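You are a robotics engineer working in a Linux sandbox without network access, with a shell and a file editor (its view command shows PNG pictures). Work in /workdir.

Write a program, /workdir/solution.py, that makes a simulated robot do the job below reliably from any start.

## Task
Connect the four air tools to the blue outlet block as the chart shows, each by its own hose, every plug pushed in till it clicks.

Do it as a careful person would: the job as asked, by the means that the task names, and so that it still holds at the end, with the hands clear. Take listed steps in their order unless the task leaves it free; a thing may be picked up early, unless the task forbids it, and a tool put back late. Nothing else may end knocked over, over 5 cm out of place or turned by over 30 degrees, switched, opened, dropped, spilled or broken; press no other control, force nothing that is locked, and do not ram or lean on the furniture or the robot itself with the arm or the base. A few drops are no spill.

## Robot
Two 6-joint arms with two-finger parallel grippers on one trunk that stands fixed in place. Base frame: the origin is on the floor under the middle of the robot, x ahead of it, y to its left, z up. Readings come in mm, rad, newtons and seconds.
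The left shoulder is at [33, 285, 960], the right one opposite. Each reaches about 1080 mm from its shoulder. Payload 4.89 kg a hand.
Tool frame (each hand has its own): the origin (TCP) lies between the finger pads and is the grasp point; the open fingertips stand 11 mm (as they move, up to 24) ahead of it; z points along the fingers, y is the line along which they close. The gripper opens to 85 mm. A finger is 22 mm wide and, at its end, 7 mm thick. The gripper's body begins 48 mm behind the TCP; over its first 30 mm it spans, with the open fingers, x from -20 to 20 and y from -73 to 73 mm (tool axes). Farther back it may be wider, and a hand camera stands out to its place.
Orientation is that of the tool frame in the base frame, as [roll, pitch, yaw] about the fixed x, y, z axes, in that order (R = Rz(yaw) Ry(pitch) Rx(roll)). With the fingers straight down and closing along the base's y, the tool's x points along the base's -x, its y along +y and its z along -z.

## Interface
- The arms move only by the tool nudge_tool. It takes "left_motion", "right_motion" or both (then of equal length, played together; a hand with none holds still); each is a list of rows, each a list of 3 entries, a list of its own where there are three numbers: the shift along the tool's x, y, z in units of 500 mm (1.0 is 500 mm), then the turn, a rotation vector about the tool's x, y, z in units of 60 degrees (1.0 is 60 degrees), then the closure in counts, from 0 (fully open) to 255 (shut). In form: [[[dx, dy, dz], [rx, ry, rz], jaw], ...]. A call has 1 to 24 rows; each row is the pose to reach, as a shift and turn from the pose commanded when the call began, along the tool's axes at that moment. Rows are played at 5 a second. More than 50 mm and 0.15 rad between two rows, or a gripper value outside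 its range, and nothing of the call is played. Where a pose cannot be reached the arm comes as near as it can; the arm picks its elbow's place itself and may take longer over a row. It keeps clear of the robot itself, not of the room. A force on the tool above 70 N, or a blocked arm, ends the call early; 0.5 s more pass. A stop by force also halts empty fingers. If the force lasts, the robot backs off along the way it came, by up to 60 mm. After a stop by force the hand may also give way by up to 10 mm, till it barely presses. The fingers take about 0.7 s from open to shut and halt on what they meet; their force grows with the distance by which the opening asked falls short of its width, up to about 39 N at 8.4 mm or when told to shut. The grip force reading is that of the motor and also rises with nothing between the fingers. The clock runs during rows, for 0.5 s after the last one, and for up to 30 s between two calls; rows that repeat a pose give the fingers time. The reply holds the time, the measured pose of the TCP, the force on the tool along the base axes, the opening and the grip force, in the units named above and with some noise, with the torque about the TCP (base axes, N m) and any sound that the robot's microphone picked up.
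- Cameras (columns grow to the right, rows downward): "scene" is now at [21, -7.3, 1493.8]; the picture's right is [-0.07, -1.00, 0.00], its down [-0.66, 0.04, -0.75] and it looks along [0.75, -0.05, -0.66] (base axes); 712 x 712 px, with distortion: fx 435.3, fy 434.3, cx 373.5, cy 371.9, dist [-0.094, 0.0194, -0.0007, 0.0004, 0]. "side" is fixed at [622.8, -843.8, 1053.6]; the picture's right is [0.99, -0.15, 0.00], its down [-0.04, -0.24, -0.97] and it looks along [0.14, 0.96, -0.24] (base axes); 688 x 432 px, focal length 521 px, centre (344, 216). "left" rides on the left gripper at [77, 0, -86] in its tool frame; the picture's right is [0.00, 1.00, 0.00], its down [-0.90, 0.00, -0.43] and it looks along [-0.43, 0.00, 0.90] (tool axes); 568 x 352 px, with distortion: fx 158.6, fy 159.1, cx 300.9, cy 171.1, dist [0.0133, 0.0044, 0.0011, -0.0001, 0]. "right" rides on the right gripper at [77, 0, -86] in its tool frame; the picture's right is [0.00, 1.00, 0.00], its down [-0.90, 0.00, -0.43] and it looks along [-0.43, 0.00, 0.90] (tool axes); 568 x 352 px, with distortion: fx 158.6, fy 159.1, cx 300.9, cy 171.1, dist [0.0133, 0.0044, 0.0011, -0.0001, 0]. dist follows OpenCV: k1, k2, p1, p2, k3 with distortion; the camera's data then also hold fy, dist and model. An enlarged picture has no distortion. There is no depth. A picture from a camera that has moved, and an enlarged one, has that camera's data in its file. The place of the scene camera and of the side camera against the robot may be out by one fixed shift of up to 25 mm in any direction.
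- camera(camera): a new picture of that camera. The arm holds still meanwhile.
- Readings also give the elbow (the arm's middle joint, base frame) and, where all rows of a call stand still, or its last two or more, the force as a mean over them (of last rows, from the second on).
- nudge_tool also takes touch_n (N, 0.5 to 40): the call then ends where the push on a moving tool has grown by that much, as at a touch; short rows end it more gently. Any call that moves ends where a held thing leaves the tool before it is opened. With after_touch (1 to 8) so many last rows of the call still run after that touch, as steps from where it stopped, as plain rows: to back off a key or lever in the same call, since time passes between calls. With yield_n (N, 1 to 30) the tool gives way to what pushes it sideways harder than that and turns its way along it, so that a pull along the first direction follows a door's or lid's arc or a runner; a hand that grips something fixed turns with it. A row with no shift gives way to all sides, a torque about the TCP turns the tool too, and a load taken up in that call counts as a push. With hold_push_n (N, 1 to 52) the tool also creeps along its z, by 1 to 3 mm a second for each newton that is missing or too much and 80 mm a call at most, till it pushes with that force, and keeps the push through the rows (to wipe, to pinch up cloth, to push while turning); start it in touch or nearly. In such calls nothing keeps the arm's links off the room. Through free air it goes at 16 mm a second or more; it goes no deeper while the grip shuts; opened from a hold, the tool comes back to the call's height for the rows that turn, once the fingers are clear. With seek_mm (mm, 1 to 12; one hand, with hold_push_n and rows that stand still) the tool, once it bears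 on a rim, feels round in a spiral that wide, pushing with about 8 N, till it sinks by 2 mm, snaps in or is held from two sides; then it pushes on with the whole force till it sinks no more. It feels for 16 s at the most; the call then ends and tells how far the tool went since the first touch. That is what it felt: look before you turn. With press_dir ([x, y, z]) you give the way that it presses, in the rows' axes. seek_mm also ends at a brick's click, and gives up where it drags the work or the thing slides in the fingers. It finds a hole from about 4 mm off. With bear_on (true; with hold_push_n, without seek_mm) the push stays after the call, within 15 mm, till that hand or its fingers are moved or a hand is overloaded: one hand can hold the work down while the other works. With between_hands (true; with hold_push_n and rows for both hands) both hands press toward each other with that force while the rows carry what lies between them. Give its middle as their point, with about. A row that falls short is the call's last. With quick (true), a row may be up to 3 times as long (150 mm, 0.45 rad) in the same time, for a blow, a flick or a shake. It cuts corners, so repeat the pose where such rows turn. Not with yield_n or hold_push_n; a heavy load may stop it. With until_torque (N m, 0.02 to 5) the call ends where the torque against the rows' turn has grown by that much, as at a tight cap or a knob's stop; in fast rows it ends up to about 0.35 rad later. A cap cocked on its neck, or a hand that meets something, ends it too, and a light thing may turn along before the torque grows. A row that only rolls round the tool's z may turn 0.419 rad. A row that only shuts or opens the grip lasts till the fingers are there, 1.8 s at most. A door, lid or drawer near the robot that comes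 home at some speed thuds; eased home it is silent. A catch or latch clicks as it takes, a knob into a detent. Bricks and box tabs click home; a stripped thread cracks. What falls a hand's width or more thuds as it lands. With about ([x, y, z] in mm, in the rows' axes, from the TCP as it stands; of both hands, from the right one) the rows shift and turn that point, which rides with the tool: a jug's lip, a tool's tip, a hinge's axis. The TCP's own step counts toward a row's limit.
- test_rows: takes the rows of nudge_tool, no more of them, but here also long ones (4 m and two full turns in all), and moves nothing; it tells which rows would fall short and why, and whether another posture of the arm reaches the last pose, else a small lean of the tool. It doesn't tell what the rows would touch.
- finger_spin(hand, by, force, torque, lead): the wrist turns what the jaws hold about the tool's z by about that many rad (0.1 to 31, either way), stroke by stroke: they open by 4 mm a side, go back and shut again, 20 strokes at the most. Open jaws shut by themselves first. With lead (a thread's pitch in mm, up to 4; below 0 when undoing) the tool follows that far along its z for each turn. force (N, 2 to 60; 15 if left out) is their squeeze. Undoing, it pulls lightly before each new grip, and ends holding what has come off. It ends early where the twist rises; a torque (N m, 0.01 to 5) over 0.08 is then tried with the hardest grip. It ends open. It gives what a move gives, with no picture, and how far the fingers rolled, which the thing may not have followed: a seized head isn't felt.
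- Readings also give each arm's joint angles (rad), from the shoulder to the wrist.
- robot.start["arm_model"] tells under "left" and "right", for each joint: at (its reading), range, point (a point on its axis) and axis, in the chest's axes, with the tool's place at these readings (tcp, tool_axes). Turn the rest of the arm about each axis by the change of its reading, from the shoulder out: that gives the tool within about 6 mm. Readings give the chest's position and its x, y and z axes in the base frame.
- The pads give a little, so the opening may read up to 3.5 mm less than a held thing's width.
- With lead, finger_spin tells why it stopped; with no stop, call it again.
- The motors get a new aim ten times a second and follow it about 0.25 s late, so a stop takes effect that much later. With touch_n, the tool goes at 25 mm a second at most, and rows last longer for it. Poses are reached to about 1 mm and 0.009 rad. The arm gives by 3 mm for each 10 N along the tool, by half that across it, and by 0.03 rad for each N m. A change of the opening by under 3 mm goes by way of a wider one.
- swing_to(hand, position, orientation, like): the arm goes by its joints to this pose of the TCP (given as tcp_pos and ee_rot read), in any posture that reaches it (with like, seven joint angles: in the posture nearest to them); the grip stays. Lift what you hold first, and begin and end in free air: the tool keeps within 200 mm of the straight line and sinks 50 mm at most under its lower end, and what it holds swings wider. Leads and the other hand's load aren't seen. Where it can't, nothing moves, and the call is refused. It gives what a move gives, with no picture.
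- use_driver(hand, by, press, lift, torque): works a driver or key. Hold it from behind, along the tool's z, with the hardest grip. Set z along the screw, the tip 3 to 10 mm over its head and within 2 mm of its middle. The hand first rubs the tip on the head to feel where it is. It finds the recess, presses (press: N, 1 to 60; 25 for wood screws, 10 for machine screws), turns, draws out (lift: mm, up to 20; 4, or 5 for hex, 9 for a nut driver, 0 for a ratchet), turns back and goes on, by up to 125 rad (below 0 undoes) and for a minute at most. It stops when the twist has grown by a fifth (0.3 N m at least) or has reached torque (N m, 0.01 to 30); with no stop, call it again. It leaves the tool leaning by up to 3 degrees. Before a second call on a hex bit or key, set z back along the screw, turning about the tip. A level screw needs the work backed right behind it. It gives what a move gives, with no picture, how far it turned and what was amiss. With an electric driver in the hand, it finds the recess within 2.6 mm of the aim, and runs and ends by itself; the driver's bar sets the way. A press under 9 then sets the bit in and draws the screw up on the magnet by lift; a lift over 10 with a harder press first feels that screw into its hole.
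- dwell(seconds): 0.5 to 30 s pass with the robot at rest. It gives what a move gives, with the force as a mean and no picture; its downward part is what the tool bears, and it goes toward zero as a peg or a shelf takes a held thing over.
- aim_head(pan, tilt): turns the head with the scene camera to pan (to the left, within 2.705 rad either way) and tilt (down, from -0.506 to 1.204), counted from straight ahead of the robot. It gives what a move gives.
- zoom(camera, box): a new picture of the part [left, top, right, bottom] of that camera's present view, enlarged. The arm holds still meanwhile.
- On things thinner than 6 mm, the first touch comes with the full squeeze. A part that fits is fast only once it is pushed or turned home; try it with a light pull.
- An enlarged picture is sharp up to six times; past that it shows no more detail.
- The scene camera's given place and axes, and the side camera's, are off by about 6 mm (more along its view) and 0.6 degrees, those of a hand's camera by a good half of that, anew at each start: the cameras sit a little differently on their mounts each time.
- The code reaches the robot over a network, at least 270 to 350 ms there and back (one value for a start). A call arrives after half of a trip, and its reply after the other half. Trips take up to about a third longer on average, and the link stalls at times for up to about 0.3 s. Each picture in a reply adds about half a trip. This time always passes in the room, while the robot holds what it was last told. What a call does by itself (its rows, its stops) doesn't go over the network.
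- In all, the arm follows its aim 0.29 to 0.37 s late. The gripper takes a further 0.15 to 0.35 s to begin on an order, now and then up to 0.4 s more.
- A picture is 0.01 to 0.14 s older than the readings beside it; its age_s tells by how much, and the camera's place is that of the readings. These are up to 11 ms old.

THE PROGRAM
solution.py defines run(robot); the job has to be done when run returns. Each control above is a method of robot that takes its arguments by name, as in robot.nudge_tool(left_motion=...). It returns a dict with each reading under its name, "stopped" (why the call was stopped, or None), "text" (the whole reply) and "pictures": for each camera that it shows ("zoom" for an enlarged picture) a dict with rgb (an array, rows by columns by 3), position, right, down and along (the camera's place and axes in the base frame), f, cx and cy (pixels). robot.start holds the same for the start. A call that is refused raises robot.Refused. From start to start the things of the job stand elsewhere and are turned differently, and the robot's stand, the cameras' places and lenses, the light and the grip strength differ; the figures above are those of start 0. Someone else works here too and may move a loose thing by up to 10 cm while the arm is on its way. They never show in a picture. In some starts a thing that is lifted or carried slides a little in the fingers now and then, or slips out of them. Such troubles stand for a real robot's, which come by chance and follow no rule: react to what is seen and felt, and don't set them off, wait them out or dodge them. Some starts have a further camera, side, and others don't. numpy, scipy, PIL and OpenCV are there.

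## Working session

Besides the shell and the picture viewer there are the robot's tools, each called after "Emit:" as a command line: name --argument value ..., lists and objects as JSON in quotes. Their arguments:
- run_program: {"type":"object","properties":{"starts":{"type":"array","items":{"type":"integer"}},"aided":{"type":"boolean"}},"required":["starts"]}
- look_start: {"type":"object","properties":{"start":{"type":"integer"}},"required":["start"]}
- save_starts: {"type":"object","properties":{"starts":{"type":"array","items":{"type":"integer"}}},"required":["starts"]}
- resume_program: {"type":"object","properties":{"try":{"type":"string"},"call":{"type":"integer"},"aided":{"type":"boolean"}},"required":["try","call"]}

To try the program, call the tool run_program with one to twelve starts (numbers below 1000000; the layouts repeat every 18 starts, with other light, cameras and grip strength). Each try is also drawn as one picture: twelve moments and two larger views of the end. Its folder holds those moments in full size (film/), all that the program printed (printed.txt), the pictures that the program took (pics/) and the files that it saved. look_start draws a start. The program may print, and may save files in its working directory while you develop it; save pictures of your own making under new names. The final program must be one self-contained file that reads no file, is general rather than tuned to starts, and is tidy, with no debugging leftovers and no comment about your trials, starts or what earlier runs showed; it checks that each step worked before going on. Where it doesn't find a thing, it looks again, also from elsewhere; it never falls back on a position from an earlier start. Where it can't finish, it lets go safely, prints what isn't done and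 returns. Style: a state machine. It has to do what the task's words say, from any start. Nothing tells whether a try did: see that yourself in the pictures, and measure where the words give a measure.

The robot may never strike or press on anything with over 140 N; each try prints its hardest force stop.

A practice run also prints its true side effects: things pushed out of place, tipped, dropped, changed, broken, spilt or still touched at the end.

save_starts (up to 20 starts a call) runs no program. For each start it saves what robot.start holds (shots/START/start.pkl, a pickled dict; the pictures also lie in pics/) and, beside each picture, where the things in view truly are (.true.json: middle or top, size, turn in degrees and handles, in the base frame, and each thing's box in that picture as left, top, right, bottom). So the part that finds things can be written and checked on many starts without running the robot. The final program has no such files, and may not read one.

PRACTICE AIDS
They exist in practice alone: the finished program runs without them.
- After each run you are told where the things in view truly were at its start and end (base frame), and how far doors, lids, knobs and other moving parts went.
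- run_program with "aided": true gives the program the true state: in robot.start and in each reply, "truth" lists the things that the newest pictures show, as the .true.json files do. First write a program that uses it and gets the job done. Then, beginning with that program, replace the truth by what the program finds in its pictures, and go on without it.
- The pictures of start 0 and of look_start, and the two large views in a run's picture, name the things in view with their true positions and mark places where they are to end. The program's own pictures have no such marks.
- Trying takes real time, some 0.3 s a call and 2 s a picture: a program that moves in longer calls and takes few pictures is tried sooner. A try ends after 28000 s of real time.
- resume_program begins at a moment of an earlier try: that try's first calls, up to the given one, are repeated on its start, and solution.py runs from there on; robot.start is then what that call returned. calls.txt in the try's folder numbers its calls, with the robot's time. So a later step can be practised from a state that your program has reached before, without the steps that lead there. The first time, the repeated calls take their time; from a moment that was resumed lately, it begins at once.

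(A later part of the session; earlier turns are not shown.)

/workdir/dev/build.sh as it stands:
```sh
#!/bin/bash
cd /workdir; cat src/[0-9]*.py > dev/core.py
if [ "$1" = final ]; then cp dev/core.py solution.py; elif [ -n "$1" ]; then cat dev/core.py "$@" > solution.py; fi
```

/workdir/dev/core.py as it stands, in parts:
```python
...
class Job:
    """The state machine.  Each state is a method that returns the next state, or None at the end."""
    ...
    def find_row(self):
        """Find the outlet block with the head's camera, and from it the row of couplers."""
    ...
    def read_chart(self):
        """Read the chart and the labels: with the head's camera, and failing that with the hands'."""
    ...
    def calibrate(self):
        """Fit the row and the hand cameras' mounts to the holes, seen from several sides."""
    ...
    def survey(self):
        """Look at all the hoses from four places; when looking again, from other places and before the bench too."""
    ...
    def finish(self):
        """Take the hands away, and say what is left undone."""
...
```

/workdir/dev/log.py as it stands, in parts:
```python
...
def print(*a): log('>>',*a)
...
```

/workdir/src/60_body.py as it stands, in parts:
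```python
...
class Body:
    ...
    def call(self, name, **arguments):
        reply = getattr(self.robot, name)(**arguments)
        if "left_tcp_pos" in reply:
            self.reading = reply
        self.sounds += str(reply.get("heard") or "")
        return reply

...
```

Emit:
run_program --starts '[126,127,128,129,130,131,132,133,134,135,136,137]'

```text
start 126: the program ran to its end; ended at 528 s after 263 calls; force stops 0; side effects: none; picture: runs/022_start126/film.png
truly, at the start (base frame, mm): yellow air hose middle [849.0, -77.0, 743.0]; yellow plug middle [812.0, 159.0, 747.0], turned 72.0 degrees; yellow plug middle [865.0, -316.0, 747.0], turned 56.0 degrees; blue air hose middle [711.0, -135.0, 743.0]; blue plug middle [696.0, 105.0, 747.0], turned 33.0 degrees; blue plug middle [727.0, -374.0, 747.0], turned 107.0 degrees; red air hose middle [861.0, 81.0, 743.0]; red plug middle [834.0, 320.0, 747.0], turned 107.0 degrees; red plug middle [889.0, -157.0, 747.0], turned 114.0 degrees; green air hose middle [788.0, -8.0, 743.0]; green plug middle [729.0, 224.0, 747.0], turned 159.0 degrees; green plug middle [848.0, -241.0, 747.0], turned 143.0 degrees
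truly, at the end (base frame, mm): yellow air hose middle [790.0, -47.0, 763.0]; yellow plug middle [871.0, 119.0, 785.0], turned -89.0 degrees; yellow plug middle [870.0, -116.0, 785.0], turned 93.0 degrees; blue air hose middle [769.0, -122.0, 763.0]; blue plug middle [871.0, -65.0, 785.0], turned -5.0 degrees; blue plug middle [870.0, -264.0, 785.0], turned -111.0 degrees; red air hose middle [767.0, 114.0, 758.0]; red plug middle [871.0, 185.0, 785.0], turned -48.0 degrees; red plug middle [871.0, -15.0, 784.0], turned -174.0 degrees; green air hose middle [758.0, -82.0, 762.0]; green plug middle [871.0, 35.0, 785.0], turned 165.0 degrees; green plug middle [870.0, -200.0, 784.0], turned -154.0 degrees
Couplers for each hose, counted from the left: {'yellow': [1, 5], 'blue': [4, 7], 'red': [0, 3], 'green': [2, 6]}
The blue hose has clicked into coupler 4.
The blue hose has clicked into coupler 7.
The yellow hose has clicked into coupler 5.
The green hose has clicked into coupler 2.
The green hose has clicked into coupler 6.
The yellow hose has clicked into coupler 1.
The red hose has clicked into coupler 0.
The red hose has clicked into coupler 3.
The yellow hose is connected.
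The blue hose is connected.
The red hose is connected.
The green hose is connected.

start 127: the program ran to its end; ended at 472 s after 242 calls; force stops 0; side effects: none; picture: runs/022_start127/film.png
truly, at the start (base frame, mm): yellow air hose middle [685.0, 102.0, 743.0]; yellow plug middle [680.0, 342.0, 747.0], turned 29.0 degrees; yellow plug middle [690.0, -137.0, 747.0], turned 58.0 degrees; blue air hose middle [608.0, -71.0, 743.0]; blue plug middle [595.0, 168.0, 747.0], turned 53.0 degrees; blue plug middle [622.0, -311.0, 747.0], turned 86.0 degrees; red air hose middle [779.0, 134.0, 743.0]; red plug middle [803.0, 372.0, 747.0], turned 112.0 degrees; red plug middle [755.0, -105.0, 747.0], turned 119.0 degrees; green air hose middle [635.0, 149.0, 743.0]; green plug middle [642.0, 389.0, 747.0], turned 129.0 degrees; green plug middle [628.0, -90.0, 747.0], turned 126.0 degrees
truly, at the end (base frame, mm): yellow air hose middle [660.0, 60.0, 759.0]; yellow plug middle [770.0, 170.0, 784.0], turned -14.0 degrees; yellow plug middle [771.0, -65.0, 784.0], turned 137.0 degrees; blue air hose middle [668.0, -84.0, 763.0]; blue plug middle [770.0, -14.0, 785.0], turned 83.0 degrees; blue plug middle [770.0, -215.0, 784.0], turned 129.0 degrees; red air hose middle [703.0, 126.0, 758.0]; red plug middle [771.0, 235.0, 784.0], turned -92.0 degrees; red plug middle [770.0, 34.0, 785.0], turned 92.0 degrees; green air hose middle [658.0, -33.0, 761.0]; green plug middle [771.0, 85.0, 784.0], turned -49.0 degrees; green plug middle [770.0, -150.0, 784.0], turned -95.0 degrees; clamp flange middle [748.0, -700.0, 861.0], turned -90.0 degrees; clogged brush middle [748.0, -700.0, 844.0], turned -90.0 degrees; scrap tray middle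 [788.0, -500.0, 755.0], turned -90.0 degrees
Couplers for each hose, counted from the left: {'yellow': [1, 5], 'blue': [4, 7], 'red': [0, 3], 'green': [2, 6]}
The blue hose has clicked into coupler 4.
The blue hose has clicked into coupler 7.
The red hose has clicked into coupler 3.
The yellow hose has clicked into coupler 5.
The green hose has clicked into coupler 2.
The green hose has clicked into coupler 6.
The yellow hose has clicked into coupler 1.
The red hose has clicked into coupler 0.
The yellow hose is connected.
The blue hose is connected.
The red hose is connected.
The green hose is connected.

start 128: the program ran to its end; ended at 477 s after 238 calls; force stops 0; side effects: none; picture: runs/022_start128/film.png
truly, at the start (base frame, mm): yellow air hose middle [806.0, 91.0, 748.0]; yellow plug middle [786.0, 330.0, 747.0], turned -175.0 degrees; yellow plug middle [856.0, -142.0, 747.0], turned 16.0 degrees; blue air hose middle [764.0, 129.0, 743.0]; blue plug middle [842.0, 354.0, 747.0], turned -61.0 degrees; blue plug middle [711.0, -104.0, 747.0], turned -45.0 degrees; red air hose middle [845.0, 67.0, 747.0]; red plug middle [888.0, 303.0, 747.0], turned 169.0 degrees; red plug middle [810.0, -171.0, 747.0], turned -11.0 degrees; green air hose middle [708.0, -50.0, 743.0]; green plug middle [733.0, 188.0, 747.0], turned 139.0 degrees; green plug middle [683.0, -289.0, 747.0], turned 129.0 degrees
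truly, at the end (base frame, mm): yellow air hose middle [758.0, 50.0, 764.0]; yellow plug middle [871.0, 170.0, 784.0], turned -47.0 degrees; yellow plug middle [871.0, -65.0, 785.0], turned 92.0 degrees; blue air hose middle [756.0, -102.0, 760.0]; blue plug middle [870.0, -15.0, 784.0], turned -60.0 degrees; blue plug middle [871.0, -215.0, 784.0], turned -137.0 degrees; red air hose middle [755.0, 134.0, 762.0]; red plug middle [871.0, 235.0, 785.0], turned 80.0 degrees; red plug middle [871.0, 35.0, 785.0], turned 91.0 degrees; green air hose middle [758.0, -38.0, 764.0]; green plug middle [871.0, 85.0, 786.0], turned -92.0 degrees; green plug middle [870.0, -150.0, 784.0], turned 175.0 degrees; clamp flange middle [848.0, -700.0, 861.0], turned -90.0 degrees; clogged brush middle [848.0, -700.0, 844.0], turned -90.0 degrees
Couplers for each hose, counted from the left: {'yellow': [1, 5], 'blue': [4, 7], 'red': [0, 3], 'green': [2, 6]}
The red hose has clicked into coupler 3.
The yellow hose has clicked into coupler 5.
The green hose has clicked into coupler 6.
The blue hose has clicked into coupler 4.
The yellow hose has clicked into coupler 1.
The green hose has clicked into coupler 2.
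The blue hose has clicked into coupler 7.
The red hose has clicked into coupler 0.
The yellow hose is connected.
The blue hose is connected.
The red hose is connected.
The green hose is connected.

start 129: the program ran to its end; ended at 599 s after 295 calls; force stops 0; side effects: none; picture: runs/022_start129/film.png
truly, at the start (base frame, mm): yellow air hose middle [748.0, -201.0, 744.0]; yellow plug middle [687.0, 30.0, 747.0], turned -164.0 degrees; yellow plug middle [801.0, -435.0, 747.0], turned 16.0 degrees; blue air hose middle [601.0, -171.0, 743.0]; blue plug middle [596.0, 68.0, 747.0], turned 31.0 degrees; blue plug middle [607.0, -411.0, 747.0], turned 105.0 degrees; red air hose middle [781.0, 72.0, 748.0]; red plug middle [846.0, 302.0, 747.0], turned 160.0 degrees; red plug middle [718.0, -159.0, 748.0], turned -26.0 degrees; green air hose middle [735.0, -133.0, 743.0]; green plug middle [745.0, 104.0, 747.0], turned 171.0 degrees; green plug middle [697.0, -369.0, 747.0], turned -176.0 degrees; scrap tray middle [788.0, -600.0, 755.0], turned -90.0 degrees
truly, at the end (base frame, mm): yellow air hose middle [677.0, -73.0, 764.0]; yellow plug middle [771.0, 69.0, 785.0], turned 93.0 degrees; yellow plug middle [770.0, -166.0, 784.0], turned 131.0 degrees; blue air hose middle [669.0, -175.0, 764.0]; blue plug middle [771.0, -115.0, 785.0], turned 44.0 degrees; blue plug middle [770.0, -315.0, 785.0], turned -121.0 degrees; red air hose middle [655.0, 47.0, 767.0]; red plug middle [771.0, 135.0, 785.0], turned 89.0 degrees; red plug middle [771.0, -65.0, 785.0], turned 92.0 degrees; green air hose middle [677.0, -125.0, 761.0]; green plug middle [770.0, -15.0, 784.0], turned 85.0 degrees; green plug middle [771.0, -250.0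, 785.0], turned 160.0 degrees; scrap tray middle [788.0, -600.0, 755.0], turned -90.0 degrees
Couplers for each hose, counted from the left: {'yellow': [1, 5], 'blue': [4, 7], 'red': [0, 3], 'green': [2, 6]}
The blue hose has clicked into coupler 4.
The blue hose has clicked into coupler 7.
The red hose has clicked into coupler 0.
The yellow hose has clicked into coupler 5.
The green hose has clicked into coupler 2.
The yellow hose has clicked into coupler 1.
The green hose has clicked into coupler 6.
The red hose: the fingers landed on something.
The red hose: the fingers landed on something.
The red hose has clicked into coupler 3.
The yellow hose is connected.
The blue hose is connected.
The red hose is connected.
The green hose is connected.

start 130: the program ran to its end; ended at 468 s after 242 calls; force stops 0; side effects: none; picture: runs/022_start130/film.png
truly, at the start (base frame, mm): yellow air hose middle [667.0, -78.0, 745.0]; yellow plug middle [643.0, 159.0, 748.0], turned -75.0 degrees; yellow plug middle [653.0, -316.0, 747.0], turned 169.0 degrees; blue air hose middle [636.0, 5.0, 743.0]; blue plug middle [682.0, 241.0, 747.0], turned 69.0 degrees; blue plug middle [599.0, -232.0, 747.0], turned 89.0 degrees; red air hose middle [752.0, 25.0, 743.0]; red plug middle [784.0, 263.0, 747.0], turned 77.0 degrees; red plug middle [735.0, -214.0, 747.0], turned 115.0 degrees; green air hose middle [689.0, -49.0, 744.0]; green plug middle [604.0, 172.0, 747.0], turned -68.0 degrees; green plug middle [722.0, -283.0, 747.0], turned -8.0 degrees; scrap tray middle [788.0, -550.0, 755.0], turned -90.0 degrees; clamp flange middle [748.0, -750.0, 861.0], turned -90.0 degrees
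truly, at the end (base frame, mm): yellow air hose middle [668.0, -5.0, 769.0]; yellow plug middle [771.0, 120.0, 785.0], turned 82.0 degrees; yellow plug middle [771.0, -115.0, 785.0], turned -125.0 degrees; blue air hose middle [675.0, -116.0, 770.0]; blue plug middle [770.0, -64.0, 785.0], turned -69.0 degrees; blue plug middle [771.0, -265.0, 785.0], turned 172.0 degrees; red air hose middle [659.0, 68.0, 760.0]; red plug middle [771.0, 185.0, 784.0], turned 18.0 degrees; red plug middle [771.0, -15.0, 784.0], turned 95.0 degrees; green air hose middle [661.0, -100.0, 762.0]; green plug middle [771.0, 35.0, 785.0], turned -35.0 degrees; green plug middle [771.0, -200.0, 785.0], turned -166.0 degrees; clamp flange middle [748.0, -750.0, 861.0], turned -90.0 degrees; scrap tray middle [788.0, -550.0, 755.0], turned -90.0 degrees; clogged brush middle [748.0, -750.0, 844.0], turned -90.0 degrees
Couplers for each hose, counted from the left: {'yellow': [1, 5], 'blue': [4, 7], 'red': [0, 3], 'green': [2, 6]}
The green hose has clicked into coupler 2.
The yellow hose has clicked into coupler 5.
The red hose has clicked into coupler 3.
The green hose has clicked into coupler 6.
The blue hose has clicked into coupler 4.
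The yellow hose has clicked into coupler 1.
The blue hose has clicked into coupler 7.
The red hose has clicked into coupler 0.
The yellow hose is connected.
The blue hose is connected.
The red hose is connected.
The green hose is connected.

start 131: the program ran to its end; ended at 573 s after 276 calls; force stops 0; side effects: none; picture: runs/022_start131/film.png
truly, at the start (base frame, mm): yellow air hose middle [788.0, 164.0, 744.0]; yellow plug middle [726.0, 395.0, 747.0], turned 170.0 degrees; yellow plug middle [877.0, -57.0, 748.0], turned -56.0 degrees; blue air hose middle [701.0, 54.0, 743.0]; blue plug middle [705.0, 294.0, 747.0], turned 30.0 degrees; blue plug middle [697.0, -186.0, 747.0], turned 101.0 degrees; red air hose middle [839.0, 11.0, 743.0]; red plug middle [840.0, 250.0, 747.0], turned -154.0 degrees; red plug middle [845.0, -228.0, 747.0], turned -154.0 degrees; green air hose middle [733.0, -13.0, 743.0]; green plug middle [753.0, 226.0, 747.0], turned 121.0 degrees; green plug middle [712.0, -252.0, 747.0], turned 120.0 degrees
truly, at the end (base frame, mm): yellow air hose middle [759.0, 109.0, 760.0]; yellow plug middle [871.0, 220.0, 784.0], turned -9.0 degrees; yellow plug middle [871.0, -15.0, 784.0], turned 154.0 degrees; blue air hose middle [765.0, -34.0, 765.0]; blue plug middle [871.0, 35.0, 784.0], turned -1.0 degrees; blue plug middle [871.0, -165.0, 785.0], turned -90.0 degrees; red air hose middle [759.0, 166.0, 761.0]; red plug middle [871.0, 285.0, 784.0], turned 87.0 degrees; red plug middle [870.0, 84.0, 784.0], turned -94.0 degrees; green air hose middle [758.0, 15.0, 765.0]; green plug middle [871.0, 135.0, 784.0], turned 86.0 degrees; green plug middle [871.0, -100.0, 785.0], turned 90.0 degrees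; clamp flange middle [848.0, -650.0, 861.0], turned -90.0 degrees; clogged brush middle [848.0, -650.0, 844.0], turned -90.0 degrees
Couplers for each hose, counted from the left: {'yellow': [1, 5], 'blue': [4, 7], 'red': [0, 3], 'green': [2, 6]}
The blue hose has clicked into coupler 4.
The blue hose: the fingers landed on something.
The blue hose has clicked into coupler 7.
The green hose has clicked into coupler 2.
The red hose has clicked into coupler 0.
The red hose has clicked into coupler 3.
The green hose has clicked into coupler 6.
The yellow hose has clicked into coupler 5.
The yellow hose has clicked into coupler 1.
The yellow hose is connected.
The blue hose is connected.
The red hose is connected.
The green hose is connected.

start 132: the program ran to its end; ended at 850 s after 412 calls; force stops 0; side effects: none; picture: runs/022_start132/film.png
truly, at the start (base frame, mm): yellow air hose middle [820.0, -155.0, 743.0]; yellow plug middle [809.0, 84.0, 747.0], turned 31.0 degrees; yellow plug middle [830.0, -395.0, 747.0], turned 59.0 degrees; blue air hose middle [664.0, -121.0, 743.0]; blue plug middle [653.0, 118.0, 747.0], turned 32.0 degrees; blue plug middle [676.0, -361.0, 747.0], turned 106.0 degrees; red air hose middle [750.0, 47.0, 743.0]; red plug middle [750.0, 287.0, 747.0], turned 118.0 degrees; red plug middle [752.0, -193.0, 747.0], turned 125.0 degrees; green air hose middle [694.0, 33.0, 743.0]; green plug middle [705.0, 273.0, 747.0], turned 143.0 degrees; green plug middle [683.0, -206.0, 747.0], turned 133.0 degrees
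truly, at the end (base frame, mm): yellow air hose middle [716.0, -10.0, 758.0]; yellow plug middle [820.0, 120.0, 785.0], turned 50.0 degrees; yellow plug middle [821.0, -115.0, 784.0], turned -109.0 degrees; blue air hose middle [715.0, -132.0, 763.0]; blue plug middle [820.0, -65.0, 784.0], turned -88.0 degrees; blue plug middle [821.0, -265.0, 785.0], turned -92.0 degrees; red air hose middle [709.0, 63.0, 766.0]; red plug middle [821.0, 185.0, 785.0], turned -43.0 degrees; red plug middle [821.0, -15.0, 784.0], turned -126.0 degrees; green air hose middle [717.0, -79.0, 765.0]; green plug middle [821.0, 35.0, 785.0], turned -141.0 degrees; green plug middle [821.0, -200.0, 785.0], turned -121.0 degrees; clamp flange middle [798.0, -750.0, 861.0], turned -90.0 degrees
Couplers for each hose, counted from the left: {'yellow': [1, 5], 'blue': [4, 7], 'red': [0, 3], 'green': [2, 6]}
The blue hose: the plug has shifted in the fingers.
The blue hose: the plug has shifted in the fingers.
The green hose has clicked into coupler 2.
The blue hose: the fingers landed on something.
The red hose has clicked into coupler 3.
The red hose has clicked into coupler 0.
The yellow hose has clicked into coupler 1.
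The green hose has clicked into coupler 6.
The blue hose has clicked into coupler 7.
The green hose has clicked into coupler 2.
The yellow hose: the fingers didn't close on it alone.
The yellow hose has clicked into coupler 5.
The blue hose has clicked into coupler 4.
The yellow hose is connected.
The blue hose is connected.
The red hose is connected.
The green hose is connected.

start 133: the program ran to its end; ended at 778 s after 361 calls; force stops 0; side effects: none; picture: runs/022_start133/film.png
truly, at the start (base frame, mm): yellow air hose middle [783.0, -81.0, 744.0]; yellow plug middle [818.0, 155.0, 747.0], turned -99.0 degrees; yellow plug middle [758.0, -319.0, 747.0], turned 177.0 degrees; blue air hose middle [704.0, -6.0, 744.0]; blue plug middle [653.0, 227.0, 747.0], turned 13.0 degrees; blue plug middle [751.0, -240.0, 747.0], turned -170.0 degrees; red air hose middle [763.0, 169.0, 743.0]; red plug middle [698.0, 398.0, 747.0], turned -7.0 degrees; red plug middle [834.0, -60.0, 747.0], turned -110.0 degrees; green air hose middle [720.0, 95.0, 744.0]; green plug middle [761.0, 331.0, 747.0], turned -104.0 degrees; green plug middle [696.0, -144.0, 747.0], turned 16.0 degrees
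truly, at the end (base frame, mm): yellow air hose middle [719.0, 69.0, 761.0]; yellow plug middle [821.0, 219.0, 785.0], turned -87.0 degrees; yellow plug middle [820.0, -16.0, 784.0], turned 123.0 degrees; blue air hose middle [717.0, -29.0, 764.0]; blue plug middle [820.0, 36.0, 785.0], turned -33.0 degrees; blue plug middle [820.0, -165.0, 785.0], turned -105.0 degrees; red air hose middle [745.0, 148.0, 767.0]; red plug middle [821.0, 284.0, 784.0], turned 90.0 degrees; red plug middle [820.0, 85.0, 786.0], turned 85.0 degrees; green air hose middle [713.0, 30.0, 764.0]; green plug middle [821.0, 135.0, 785.0], turned -7.0 degrees; green plug middle [820.0, -100.0, 784.0], turned -137.0 degrees; clamp flange middle [798.0, -650.0, 861.0], turned -90.0 degrees; clogged brush middle [798.0, -650.0, 844.0], turned -90.0 degrees; scrap tray middle [838.0, -450.0, 755.0], turned -90.0 degrees
Couplers for each hose, counted from the left: {'yellow': [1, 5], 'blue': [4, 7], 'red': [0, 3], 'green': [2, 6]}
The blue hose has clicked into coupler 4.
The green hose has clicked into coupler 2.
The blue hose: the fingers didn't close on it alone.
The blue hose has clicked into coupler 7.
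The green hose has clicked into coupler 6.
The yellow hose has clicked into coupler 5.
The red hose has clicked into coupler 0.
The yellow hose has clicked into coupler 1.
The red hose: the plug didn't snap in.
The red hose has clicked into coupler 3.
The yellow hose is connected.
The blue hose is connected.
The red hose is connected.
The green hose is connected.

start 134: the program ran to its end; ended at 605 s after 284 calls; force stops 0; side effects: none; picture: runs/022_start134/film.png
truly, at the start (base frame, mm): yellow air hose middle [760.0, 2.0, 744.0]; yellow plug middle [738.0, 240.0, 747.0], turned 174.0 degrees; yellow plug middle [782.0, -236.0, 747.0], turned -4.0 degrees; blue air hose middle [722.0, 163.0, 743.0]; blue plug middle [728.0, 402.0, 747.0], turned -13.0 degrees; blue plug middle [752.0, -70.0, 748.0], turned -68.0 degrees; red air hose middle [758.0, 43.0, 743.0]; red plug middle [776.0, 281.0, 747.0], turned -154.0 degrees; red plug middle [737.0, -195.0, 747.0], turned 175.0 degrees; green air hose middle [627.0, 87.0, 743.0]; green plug middle [613.0, 327.0, 747.0], turned 149.0 degrees; green plug middle [641.0, -152.0, 747.0], turned 139.0 degrees; scrap tray middle [788.0, -450.0, 755.0], turned -90.0 degrees
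truly, at the end (base frame, mm): yellow air hose middle [660.0, 110.0, 763.0]; yellow plug middle [771.0, 220.0, 784.0], turned 85.0 degrees; yellow plug middle [771.0, -15.0, 785.0], turned -178.0 degrees; blue air hose middle [662.0, -36.0, 767.0]; blue plug middle [771.0, 35.0, 784.0], turned 28.0 degrees; blue plug middle [771.0, -165.0, 785.0], turned 90.0 degrees; red air hose middle [662.0, 161.0, 761.0]; red plug middle [771.0, 285.0, 785.0], turned 91.0 degrees; red plug middle [770.0, 84.0, 783.0], turned 102.0 degrees; green air hose middle [658.0, 17.0, 762.0]; green plug middle [771.0, 135.0, 785.0], turned -29.0 degrees; green plug middle [771.0, -100.0, 785.0], turned -163.0 degrees; clamp flange middle [748.0, -650.0, 861.0], turned -90.0 degrees; clogged brush middle [748.0, -650.0, 844.0], turned -90.0 degrees; scrap tray middle [788.0, -450.0, 755.0], turned -90.0 degrees
Couplers for each hose, counted from the left: {'yellow': [1, 5], 'blue': [4, 7], 'red': [0, 3], 'green': [2, 6]}
The yellow hose has clicked into coupler 5.
The blue hose has clicked into coupler 4.
The green hose has clicked into coupler 2.
The red hose has clicked into coupler 3.
The green hose has clicked into coupler 6.
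The red hose has clicked into coupler 0.
The yellow hose has clicked into coupler 1.
The blue hose has clicked into coupler 7.
The yellow hose is connected.
The blue hose is connected.
The red hose is connected.
The green hose is connected.

start 135: the program ran to its end; ended at 496 s after 252 calls; force stops 0; side effects: none; picture: runs/022_start135/film.png
truly, at the start (base frame, mm): yellow air hose middle [784.0, -83.0, 743.0]; yellow plug middle [800.0, 156.0, 747.0], turned 25.0 degrees; yellow plug middle [768.0, -322.0, 747.0], turned 55.0 degrees; blue air hose middle [646.0, 66.0, 743.0]; blue plug middle [645.0, 306.0, 747.0], turned 30.0 degrees; blue plug middle [647.0, -174.0, 747.0], turned 104.0 degrees; red air hose middle [744.0, 27.0, 743.0]; red plug middle [724.0, 263.0, 747.0], turned -9.0 degrees; red plug middle [753.0, -210.0, 747.0], turned -147.0 degrees; green air hose middle [711.0, -66.0, 744.0]; green plug middle [754.0, 166.0, 748.0], turned -112.0 degrees; green plug middle [709.0, -304.0, 747.0], turned 0.0 degrees
truly, at the end (base frame, mm): yellow air hose middle [714.0, 49.0, 763.0]; yellow plug middle [821.0, 170.0, 784.0], turned -86.0 degrees; yellow plug middle [820.0, -64.0, 785.0], turned 112.0 degrees; blue air hose middle [725.0, -69.0, 766.0]; blue plug middle [821.0, -15.0, 785.0], turned 13.0 degrees; blue plug middle [821.0, -215.0, 785.0], turned -150.0 degrees; red air hose middle [731.0, 91.0, 762.0]; red plug middle [821.0, 235.0, 785.0], turned -17.0 degrees; red plug middle [820.0, 34.0, 785.0], turned -85.0 degrees; green air hose middle [708.0, -36.0, 764.0]; green plug middle [821.0, 85.0, 785.0], turned -16.0 degrees; green plug middle [821.0, -150.0, 785.0], turned -119.0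 degrees; clamp flange middle [798.0, -700.0, 861.0], turned -90.0 degrees; clogged brush middle [798.0, -700.0, 844.0], turned -90.0 degrees; scrap tray middle [838.0, -500.0, 755.0], turned -90.0 degrees
Couplers for each hose, counted from the left: {'yellow': [1, 5], 'blue': [4, 7], 'red': [0, 3], 'green': [2, 6]}
The blue hose has clicked into coupler 4.
The blue hose has clicked into coupler 7.
The green hose has clicked into coupler 2.
The yellow hose has clicked into coupler 5.
The yellow hose has clicked into coupler 1.
The red hose has clicked into coupler 0.
The red hose has clicked into coupler 3.
The green hose: the plug slipped out.
The green hose has clicked into coupler 6.
The yellow hose is connected.
The blue hose is connected.
The red hose is connected.
The green hose is connected.

start 136: the program ran to its end; ended at 777 s after 388 calls; force stops 0; side effects: none; picture: runs/022_start136/film.png
truly, at the start (base frame, mm): yellow air hose middle [749.0, -79.0, 744.0]; yellow plug middle [698.0, 152.0, 747.0], turned -71.0 degrees; yellow plug middle [804.0, -310.0, 747.0], turned -11.0 degrees; blue air hose middle [755.0, 24.0, 744.0]; blue plug middle [719.0, 259.0, 747.0], turned 177.0 degrees; blue plug middle [813.0, -207.0, 747.0], turned 12.0 degrees; red air hose middle [736.0, -92.0, 748.0]; red plug middle [761.0, 147.0, 747.0], turned -9.0 degrees; red plug middle [706.0, -330.0, 747.0], turned 174.0 degrees; green air hose middle [730.0, 54.0, 743.0]; green plug middle [777.0, 288.0, 747.0], turned -139.0 degrees; green plug middle [688.0, -181.0, 747.0], turned 157.0 degrees; scrap tray middle [838.0, -550.0, 755.0], turned -90.0 degrees
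truly, at the end (base frame, mm): yellow air hose middle [712.0, 21.0, 764.0]; yellow plug middle [821.0, 120.0, 785.0], turned 25.0 degrees; yellow plug middle [820.0, -114.0, 785.0], turned 173.0 degrees; blue air hose middle [707.0, -172.0, 761.0]; blue plug middle [820.0, -65.0, 786.0], turned -95.0 degrees; blue plug middle [821.0, -265.0, 785.0], turned -126.0 degrees; red air hose middle [706.0, 78.0, 761.0]; red plug middle [821.0, 185.0, 785.0], turned -90.0 degrees; red plug middle [820.0, -16.0, 784.0], turned -90.0 degrees; green air hose middle [709.0, -75.0, 762.0]; green plug middle [821.0, 35.0, 785.0], turned 35.0 degrees; green plug middle [820.0, -200.0, 784.0], turned -151.0 degrees; clamp flange middle [798.0, -750.0, 861.0], turned -90.0 degrees
Couplers for each hose, counted from the left: {'yellow': [1, 5], 'blue': [4, 7], 'red': [0, 3], 'green': [2, 6]}
The red hose has clicked into coupler 3.
The yellow hose has clicked into coupler 5.
The red hose has clicked into coupler 0.
The blue hose has clicked into coupler 7.
The green hose has clicked into coupler 2.
The green hose has clicked into coupler 6.
The yellow hose has clicked into coupler 1.
The blue hose has clicked into coupler 4.
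The yellow hose has clicked into coupler 1.
The red hose has clicked into coupler 0.
The yellow hose is connected.
The blue hose is connected.
The red hose is connected.
The green hose is connected.

start 137: the program ran to its end; ended at 467 s after 242 calls; force stops 0; side effects: none; picture: runs/022_start137/film.png
truly, at the start (base frame, mm): yellow air hose middle [702.0, 192.0, 743.0]; yellow plug middle [718.0, 431.0, 747.0], turned 64.0 degrees; yellow plug middle [703.0, -47.0, 747.0], turned 115.0 degrees; blue air hose middle [667.0, -5.0, 743.0]; blue plug middle [661.0, 235.0, 747.0], turned 35.0 degrees; blue plug middle [673.0, -244.0, 747.0], turned 102.0 degrees; red air hose middle [719.0, 82.0, 744.0]; red plug middle [660.0, 312.0, 747.0], turned -65.0 degrees; red plug middle [744.0, -155.0, 747.0], turned 10.0 degrees; green air hose middle [615.0, 142.0, 743.0]; green plug middle [604.0, 382.0, 747.0], turned 149.0 degrees; green plug middle [627.0, -97.0, 747.0], turned 139.0 degrees
truly, at the end (base frame, mm): yellow air hose middle [658.0, 155.0, 762.0]; yellow plug middle [771.0, 270.0, 785.0], turned -65.0 degrees; yellow plug middle [771.0, 35.0, 785.0], turned 131.0 degrees; blue air hose middle [655.0, -14.0, 761.0]; blue plug middle [771.0, 85.0, 784.0], turned 86.0 degrees; blue plug middle [771.0, -115.0, 785.0], turned 178.0 degrees; red air hose middle [657.0, 224.0, 760.0]; red plug middle [771.0, 335.0, 785.0], turned -53.0 degrees; red plug middle [771.0, 135.0, 784.0], turned 95.0 degrees; green air hose middle [658.0, 65.0, 763.0]; green plug middle [771.0, 185.0, 785.0], turned 45.0 degrees; green plug middle [771.0, -50.0, 785.0], turned -175.0 degrees; clamp flange middle [748.0, -600.0, 861.0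], turned -90.0 degrees; clogged brush middle [748.0, -600.0, 844.0], turned -90.0 degrees; scrap tray middle [788.0, -400.0, 755.0], turned -90.0 degrees
Couplers for each hose, counted from the left: {'yellow': [1, 5], 'blue': [4, 7], 'red': [0, 3], 'green': [2, 6]}
The green hose has clicked into coupler 2.
The red hose has clicked into coupler 3.
The red hose has clicked into coupler 0.
The blue hose has clicked into coupler 7.
The yellow hose has clicked into coupler 5.
The green hose has clicked into coupler 6.
The yellow hose has clicked into coupler 1.
The blue hose has clicked into coupler 4.
The yellow hose is connected.
The blue hose is connected.
The red hose is connected.
The green hose is connected.
```

```bash
cd /workdir/runs/022_start132; ls; ls pics | head -20; ls pics | tail -10; ls film
```

```text
calls.txt
film
film.png
pics
printed.txt
solution.py
000_left.json
000_left.png
000_right.json
000_right.png
000_scene.json
000_scene.png
000_side.json
000_side.png
002_scene.json
002_scene.png
003_zoom.json
003_zoom.png
004_zoom.json
004_zoom.png
005_zoom.json
005_zoom.png
006_zoom.json
006_zoom.png
007_zoom.json
007_zoom.png
437_zoom.json
437_zoom.png
455_zoom.json
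455_zoom.png
456_zoom.json
456_zoom.png
458_zoom.json
458_zoom.png
460_zoom.json
460_zoom.png
00_0s.png
01_41s.png
02_70s.png
03_110s.png
04_142s.png
05_204s.png
06_264s.png
07_369s.png
08_467s.png
09_642s.png
10_753s.png
11_850s.png
```

```bash
cd /workdir/runs/022_start132/pics; python - <<'EOF'
from PIL import Image
import glob
z=sorted(glob.glob('*_zoom.png'))
ims=[Image.open(f) for f in ['004_zoom.png','005_zoom.png','006_zoom.png','007_zoom.png']]
last=[Image.open(f) for f in z[-4:]]
print([i.size for i in ims+last])
W=Image.new('RGB',(1400,350+2*434))
for k,i in enumerate(ims): W.paste(i.resize((350,350),Image.LANCZOS),(350*k,0))
for k,i in enumerate(last): W.paste(i.resize((700,434),Image.LANCZOS).rotate(180),(700*(k%2),350+434*(k//2)))
W.save('/workdir/dev/a.png')
EOF
```

```text
[(712, 712), (712, 712), (712, 712), (712, 712), (568, 351), (568, 351), (568, 351), (568, 351)]
```

View /workdir/dev/a.png

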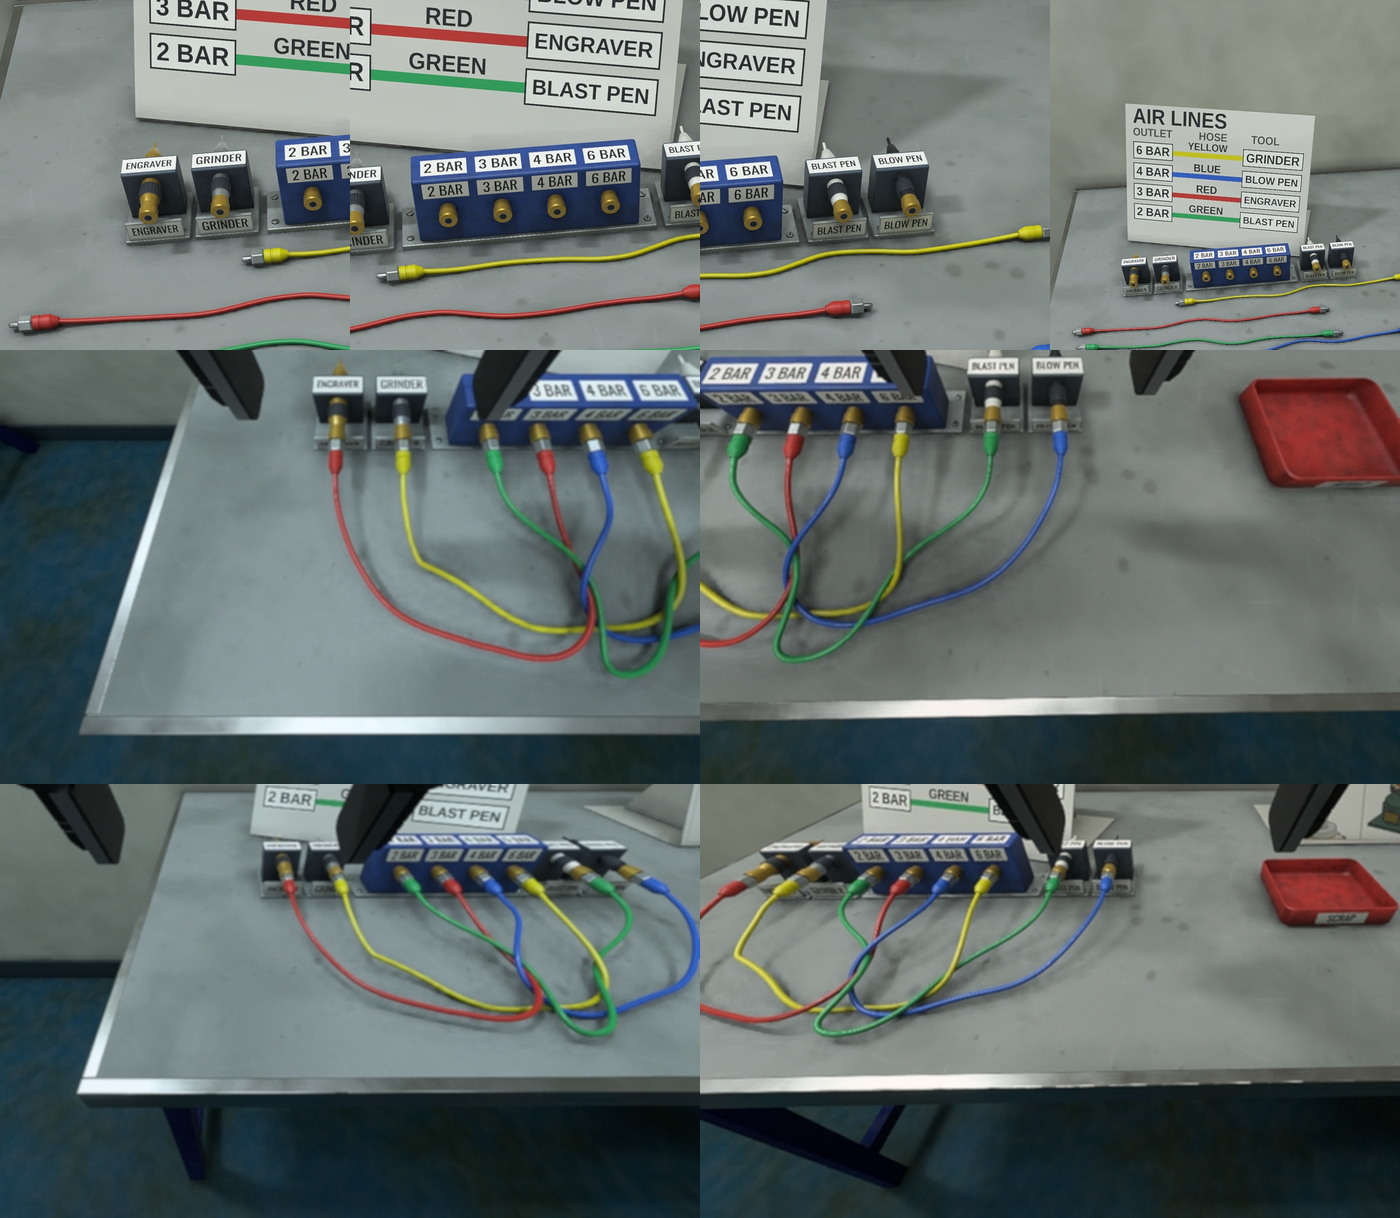

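```bash
cd /workdir/dev && cat > fb.py <<'EOF'


# ---- development: exercise every look of find_row and read_chart ----
import builtins, pickle, dataclasses
np.set_printoptions(precision=1, suppress=True, linewidth=200)
def plain(x):
    if dataclasses.is_dataclass(x): return {'__c':type(x).__name__,**{f.name:plain(getattr(x,f.name)) for f in dataclasses.fields(x)}}
    if isinstance(x,dict): return {k:plain(v) for k,v in x.items()}
    if isinstance(x,(list,tuple)): return [plain(v) for v in x]
    return x
DUMP=[]
_rc=read_connections
def read_connections(chart,labels,row):
    DUMP.append(plain(dict(chart=chart,labels=labels,row=row)))
    return _rc(chart,labels,row)
def print(*a): pass
def run(robot):
    job=Job(robot); out=[]; rows=[]
    for look in (1,2,3,4,5,6,7,8,0):
        job.looks['find_row']=look; job.row=None
        if look==0: job.body.call('aim_head',pan=0.0,tilt=0.72)
        job.find_row(); rows.append(job.row)
    builtins.print('rows',' '.join('-' if r is None else '%.0f'%math.dist(r.middle,rows[-1].middle) for r in rows))
    for look in range(6):
        job.looks['read_chart']=look; job.connections=None
        if look==2:
            r=job.calibrate()
            out.append(r.__name__)
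        job.read_chart()
        out.append('ok' if job.connections=={'yellow': [1, 5], 'blue': [4, 7], 'red': [0, 3], 'green': [2, 6]} else str(job.connections))
    builtins.print('chart',out)
    job.connections={'yellow': [1, 5], 'blue': [4, 7], 'red': [0, 3], 'green': [2, 6]}
    job.survey(); builtins.print([h.whole for h in job.planner.hoses])
    pickle.dump(DUMP,open('d.pkl','wb'))
    job.finish()
EOF
./build.sh dev/fb.py
```

```text
(no output)
```

Emit:
run_program --starts '[126,127,129,122,119,132]'

```text
start 126: the program ran to its end; ended at 128 s after 95 calls; force stops 0; side effects: none; picture: runs/023_start126/film.png
truly, at the start (base frame, mm): yellow air hose middle [849.0, -77.0, 743.0]; yellow plug middle [812.0, 159.0, 747.0], turned 72.0 degrees; yellow plug middle [865.0, -316.0, 747.0], turned 56.0 degrees; blue air hose middle [711.0, -135.0, 743.0]; blue plug middle [696.0, 105.0, 747.0], turned 33.0 degrees; blue plug middle [727.0, -374.0, 747.0], turned 107.0 degrees; red air hose middle [861.0, 81.0, 743.0]; red plug middle [834.0, 320.0, 747.0], turned 107.0 degrees; red plug middle [889.0, -157.0, 747.0], turned 114.0 degrees; green air hose middle [788.0, -8.0, 743.0]; green plug middle [729.0, 224.0, 747.0], turned 159.0 degrees; green plug middle [848.0, -241.0, 747.0], turned 143.0 degrees
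truly, at the end (base frame, mm): yellow air hose middle [849.0, -77.0, 743.0]; yellow plug middle [812.0, 159.0, 747.0], turned 72.0 degrees; yellow plug middle [865.0, -316.0, 747.0], turned 56.0 degrees; blue air hose middle [711.0, -135.0, 743.0]; blue plug middle [696.0, 105.0, 747.0], turned 33.0 degrees; blue plug middle [727.0, -374.0, 747.0], turned 107.0 degrees; red air hose middle [861.0, 81.0, 743.0]; red plug middle [834.0, 320.0, 747.0], turned 107.0 degrees; red plug middle [889.0, -157.0, 747.0], turned 114.0 degrees; green air hose middle [788.0, -8.0, 743.0]; green plug middle [729.0, 224.0, 747.0], turned 159.0 degrees; green plug middle [848.0, -241.0, 747.0], turned 143.0 degrees
rows 3 2 1 3 3 2 3 3 0
chart ['ok', 'ok', 'read_chart', 'ok', 'ok', 'ok', 'ok']
[True, True, True, True]

start 127: the program ran to its end; ended at 125 s after 95 calls; force stops 0; side effects: none; picture: runs/023_start127/film.png
truly, at the start (base frame, mm): yellow air hose middle [685.0, 102.0, 743.0]; yellow plug middle [680.0, 342.0, 747.0], turned 29.0 degrees; yellow plug middle [690.0, -137.0, 747.0], turned 58.0 degrees; blue air hose middle [608.0, -71.0, 743.0]; blue plug middle [595.0, 168.0, 747.0], turned 53.0 degrees; blue plug middle [622.0, -311.0, 747.0], turned 86.0 degrees; red air hose middle [779.0, 134.0, 743.0]; red plug middle [803.0, 372.0, 747.0], turned 112.0 degrees; red plug middle [755.0, -105.0, 747.0], turned 119.0 degrees; green air hose middle [635.0, 149.0, 743.0]; green plug middle [642.0, 389.0, 747.0], turned 129.0 degrees; green plug middle [628.0, -90.0, 747.0], turned 126.0 degrees
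truly, at the end (base frame, mm): yellow air hose middle [685.0, 102.0, 743.0]; yellow plug middle [680.0, 342.0, 747.0], turned 29.0 degrees; yellow plug middle [690.0, -137.0, 747.0], turned 58.0 degrees; blue air hose middle [608.0, -71.0, 743.0]; blue plug middle [595.0, 168.0, 747.0], turned 53.0 degrees; blue plug middle [622.0, -311.0, 747.0], turned 86.0 degrees; red air hose middle [779.0, 134.0, 743.0]; red plug middle [803.0, 372.0, 747.0], turned 112.0 degrees; red plug middle [755.0, -105.0, 747.0], turned 119.0 degrees; green air hose middle [635.0, 149.0, 743.0]; green plug middle [642.0, 389.0, 747.0], turned 129.0 degrees; green plug middle [628.0, -90.0, 747.0], turned 126.0 degrees; clamp flange middle [748.0, -700.0, 861.0], turned -90.0 degrees; clogged brush middle [748.0, -700.0, 844.0], turned -90.0 degrees; scrap tray middle [788.0, -500.0, 755.0], turned -90.0 degrees
rows 4 3 2 5 2 1 2 4 0
chart ['ok', 'ok', 'read_chart', 'ok', 'ok', 'ok', 'ok']
[True, True, True, True]

start 129: the program ran to its end; ended at 127 s after 95 calls; force stops 0; side effects: none; picture: runs/023_start129/film.png
truly, at the start (base frame, mm): yellow air hose middle [748.0, -201.0, 744.0]; yellow plug middle [687.0, 30.0, 747.0], turned -164.0 degrees; yellow plug middle [801.0, -435.0, 747.0], turned 16.0 degrees; blue air hose middle [601.0, -171.0, 743.0]; blue plug middle [596.0, 68.0, 747.0], turned 31.0 degrees; blue plug middle [607.0, -411.0, 747.0], turned 105.0 degrees; red air hose middle [781.0, 72.0, 748.0]; red plug middle [846.0, 302.0, 747.0], turned 160.0 degrees; red plug middle [718.0, -159.0, 748.0], turned -26.0 degrees; green air hose middle [735.0, -133.0, 743.0]; green plug middle [745.0, 104.0, 747.0], turned 171.0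 degrees; green plug middle [697.0, -369.0, 747.0], turned -176.0 degrees; scrap tray middle [788.0, -600.0, 755.0], turned -90.0 degrees
truly, at the end (base frame, mm): yellow air hose middle [748.0, -201.0, 744.0]; yellow plug middle [687.0, 30.0, 747.0], turned -164.0 degrees; yellow plug middle [801.0, -435.0, 747.0], turned 16.0 degrees; blue air hose middle [601.0, -171.0, 743.0]; blue plug middle [596.0, 68.0, 747.0], turned 31.0 degrees; blue plug middle [607.0, -411.0, 747.0], turned 105.0 degrees; red air hose middle [781.0, 72.0, 748.0]; red plug middle [846.0, 302.0, 747.0], turned 160.0 degrees; red plug middle [718.0, -159.0, 748.0], turned -26.0 degrees; green air hose middle [735.0, -133.0, 743.0]; green plug middle [745.0, 104.0, 747.0], turned 171.0 degrees; green plug middle [697.0, -369.0, 747.0], turned -176.0 degrees; scrap tray middle [788.0, -600.0, 755.0], turned -90.0 degrees
rows 1 2 2 0 4 1 3 1 0
chart ['ok', 'ok', 'read_chart', 'ok', 'ok', 'ok', 'ok']
[True, True, True, True]

start 122: the program ran to its end; ended at 123 s after 95 calls; force stops 0; side effects: none; picture: runs/023_start122/film.png
truly, at the start (base frame, mm): yellow air hose middle [808.0, -35.0, 743.0]; yellow plug middle [775.0, 202.0, 747.0], turned 36.0 degrees; yellow plug middle [842.0, -273.0, 747.0], turned 65.0 degrees; blue air hose middle [747.0, 39.0, 743.0]; blue plug middle [755.0, 279.0, 747.0], turned 28.0 degrees; blue plug middle [740.0, -201.0, 747.0], turned 102.0 degrees; red air hose middle [854.0, 56.0, 743.0]; red plug middle [869.0, 295.0, 747.0], turned 115.0 degrees; red plug middle [839.0, -184.0, 747.0], turned 121.0 degrees; green air hose middle [709.0, 40.0, 743.0]; green plug middle [722.0, 280.0, 747.0], turned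 143.0 degrees; green plug middle [697.0, -199.0, 747.0], turned 133.0 degrees; scrap tray middle [888.0, -400.0, 755.0], turned -90.0 degrees; clamp flange middle [848.0, -600.0, 861.0], turned -90.0 degrees; clogged brush middle [848.0, -600.0, 844.0], turned -90.0 degrees
truly, at the end (base frame, mm): yellow air hose middle [808.0, -35.0, 743.0]; yellow plug middle [775.0, 202.0, 747.0], turned 36.0 degrees; yellow plug middle [842.0, -273.0, 747.0], turned 65.0 degrees; blue air hose middle [747.0, 39.0, 743.0]; blue plug middle [755.0, 279.0, 747.0], turned 28.0 degrees; blue plug middle [740.0, -201.0, 747.0], turned 102.0 degrees; red air hose middle [854.0, 56.0, 743.0]; red plug middle [869.0, 295.0, 747.0], turned 115.0 degrees; red plug middle [839.0, -184.0, 747.0], turned 121.0 degrees; green air hose middle [709.0, 40.0, 743.0]; green plug middle [722.0, 280.0, 747.0], turned 143.0 degrees; green plug middle [697.0, -199.0, 747.0], turned 133.0 degrees; clamp flange middle [848.0, -600.0, 861.0], turned -90.0 degrees; clogged brush middle [848.0, -600.0, 844.0], turned -90.0 degrees
rows 2 2 3 5 2 3 2 4 0
chart ['ok', 'ok', 'read_chart', 'ok', 'ok', 'ok', 'ok']
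[True, True, True, True]

start 119: the program ran to its end; ended at 128 s after 95 calls; force stops 0; side effects: none; picture: runs/023_start119/film.png
truly, at the start (base frame, mm): yellow air hose middle [702.0, 192.0, 743.0]; yellow plug middle [718.0, 431.0, 747.0], turned 64.0 degrees; yellow plug middle [703.0, -47.0, 747.0], turned 115.0 degrees; blue air hose middle [667.0, -5.0, 743.0]; blue plug middle [661.0, 235.0, 747.0], turned 35.0 degrees; blue plug middle [673.0, -244.0, 747.0], turned 102.0 degrees; red air hose middle [719.0, 82.0, 744.0]; red plug middle [660.0, 312.0, 747.0], turned -65.0 degrees; red plug middle [744.0, -155.0, 747.0], turned 10.0 degrees; green air hose middle [615.0, 142.0, 743.0]; green plug middle [604.0, 382.0, 747.0], turned 149.0 degrees; green plug middle [627.0, -97.0, 747.0], turned 139.0 degrees
truly, at the end (base frame, mm): yellow air hose middle [702.0, 192.0, 743.0]; yellow plug middle [718.0, 431.0, 747.0], turned 64.0 degrees; yellow plug middle [703.0, -47.0, 747.0], turned 115.0 degrees; blue air hose middle [667.0, -5.0, 743.0]; blue plug middle [661.0, 235.0, 747.0], turned 35.0 degrees; blue plug middle [673.0, -244.0, 747.0], turned 102.0 degrees; red air hose middle [719.0, 82.0, 744.0]; red plug middle [660.0, 312.0, 747.0], turned -65.0 degrees; red plug middle [744.0, -155.0, 747.0], turned 10.0 degrees; green air hose middle [615.0, 142.0, 743.0]; green plug middle [604.0, 382.0, 747.0], turned 149.0 degrees; green plug middle [627.0, -97.0, 747.0], turned 139.0 degrees; clamp flange middle [748.0, -600.0, 861.0], turned -90.0 degrees; clogged brush middle [748.0, -600.0, 844.0], turned -90.0 degrees; scrap tray middle [788.0, -400.0, 755.0], turned -90.0 degrees
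rows 2 4 4 3 7 4 5 2 0
chart ['ok', 'ok', 'read_chart', 'ok', 'ok', 'ok', 'ok']
[True, True, True, True]

start 132: the program ran to its end; ended at 131 s after 95 calls; force stops 0; side effects: none; picture: runs/023_start132/film.png
truly, at the start (base frame, mm): yellow air hose middle [820.0, -155.0, 743.0]; yellow plug middle [809.0, 84.0, 747.0], turned 31.0 degrees; yellow plug middle [830.0, -395.0, 747.0], turned 59.0 degrees; blue air hose middle [664.0, -121.0, 743.0]; blue plug middle [653.0, 118.0, 747.0], turned 32.0 degrees; blue plug middle [676.0, -361.0, 747.0], turned 106.0 degrees; red air hose middle [750.0, 47.0, 743.0]; red plug middle [750.0, 287.0, 747.0], turned 118.0 degrees; red plug middle [752.0, -193.0, 747.0], turned 125.0 degrees; green air hose middle [694.0, 33.0, 743.0]; green plug middle [705.0, 273.0, 747.0], turned 143.0 degrees; green plug middle [683.0, -206.0, 747.0], turned 133.0 degrees
truly, at the end (base frame, mm): yellow air hose middle [820.0, -155.0, 743.0]; yellow plug middle [809.0, 84.0, 747.0], turned 31.0 degrees; yellow plug middle [830.0, -395.0, 747.0], turned 59.0 degrees; blue air hose middle [664.0, -121.0, 743.0]; blue plug middle [653.0, 118.0, 747.0], turned 32.0 degrees; blue plug middle [676.0, -361.0, 747.0], turned 106.0 degrees; red air hose middle [750.0, 47.0, 743.0]; red plug middle [750.0, 287.0, 747.0], turned 118.0 degrees; red plug middle [752.0, -193.0, 747.0], turned 125.0 degrees; green air hose middle [694.0, 33.0, 743.0]; green plug middle [705.0, 273.0, 747.0], turned 143.0 degrees; green plug middle [683.0, -206.0, 747.0], turned 133.0 degrees; clamp flange middle [798.0, -750.0, 861.0], turned -90.0 degrees
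rows 2 2 1 2 2 1 2 2 0
chart ['ok', 'ok', 'read_chart', 'None', 'ok', 'ok', 'ok']
[True, True, True, True]
```

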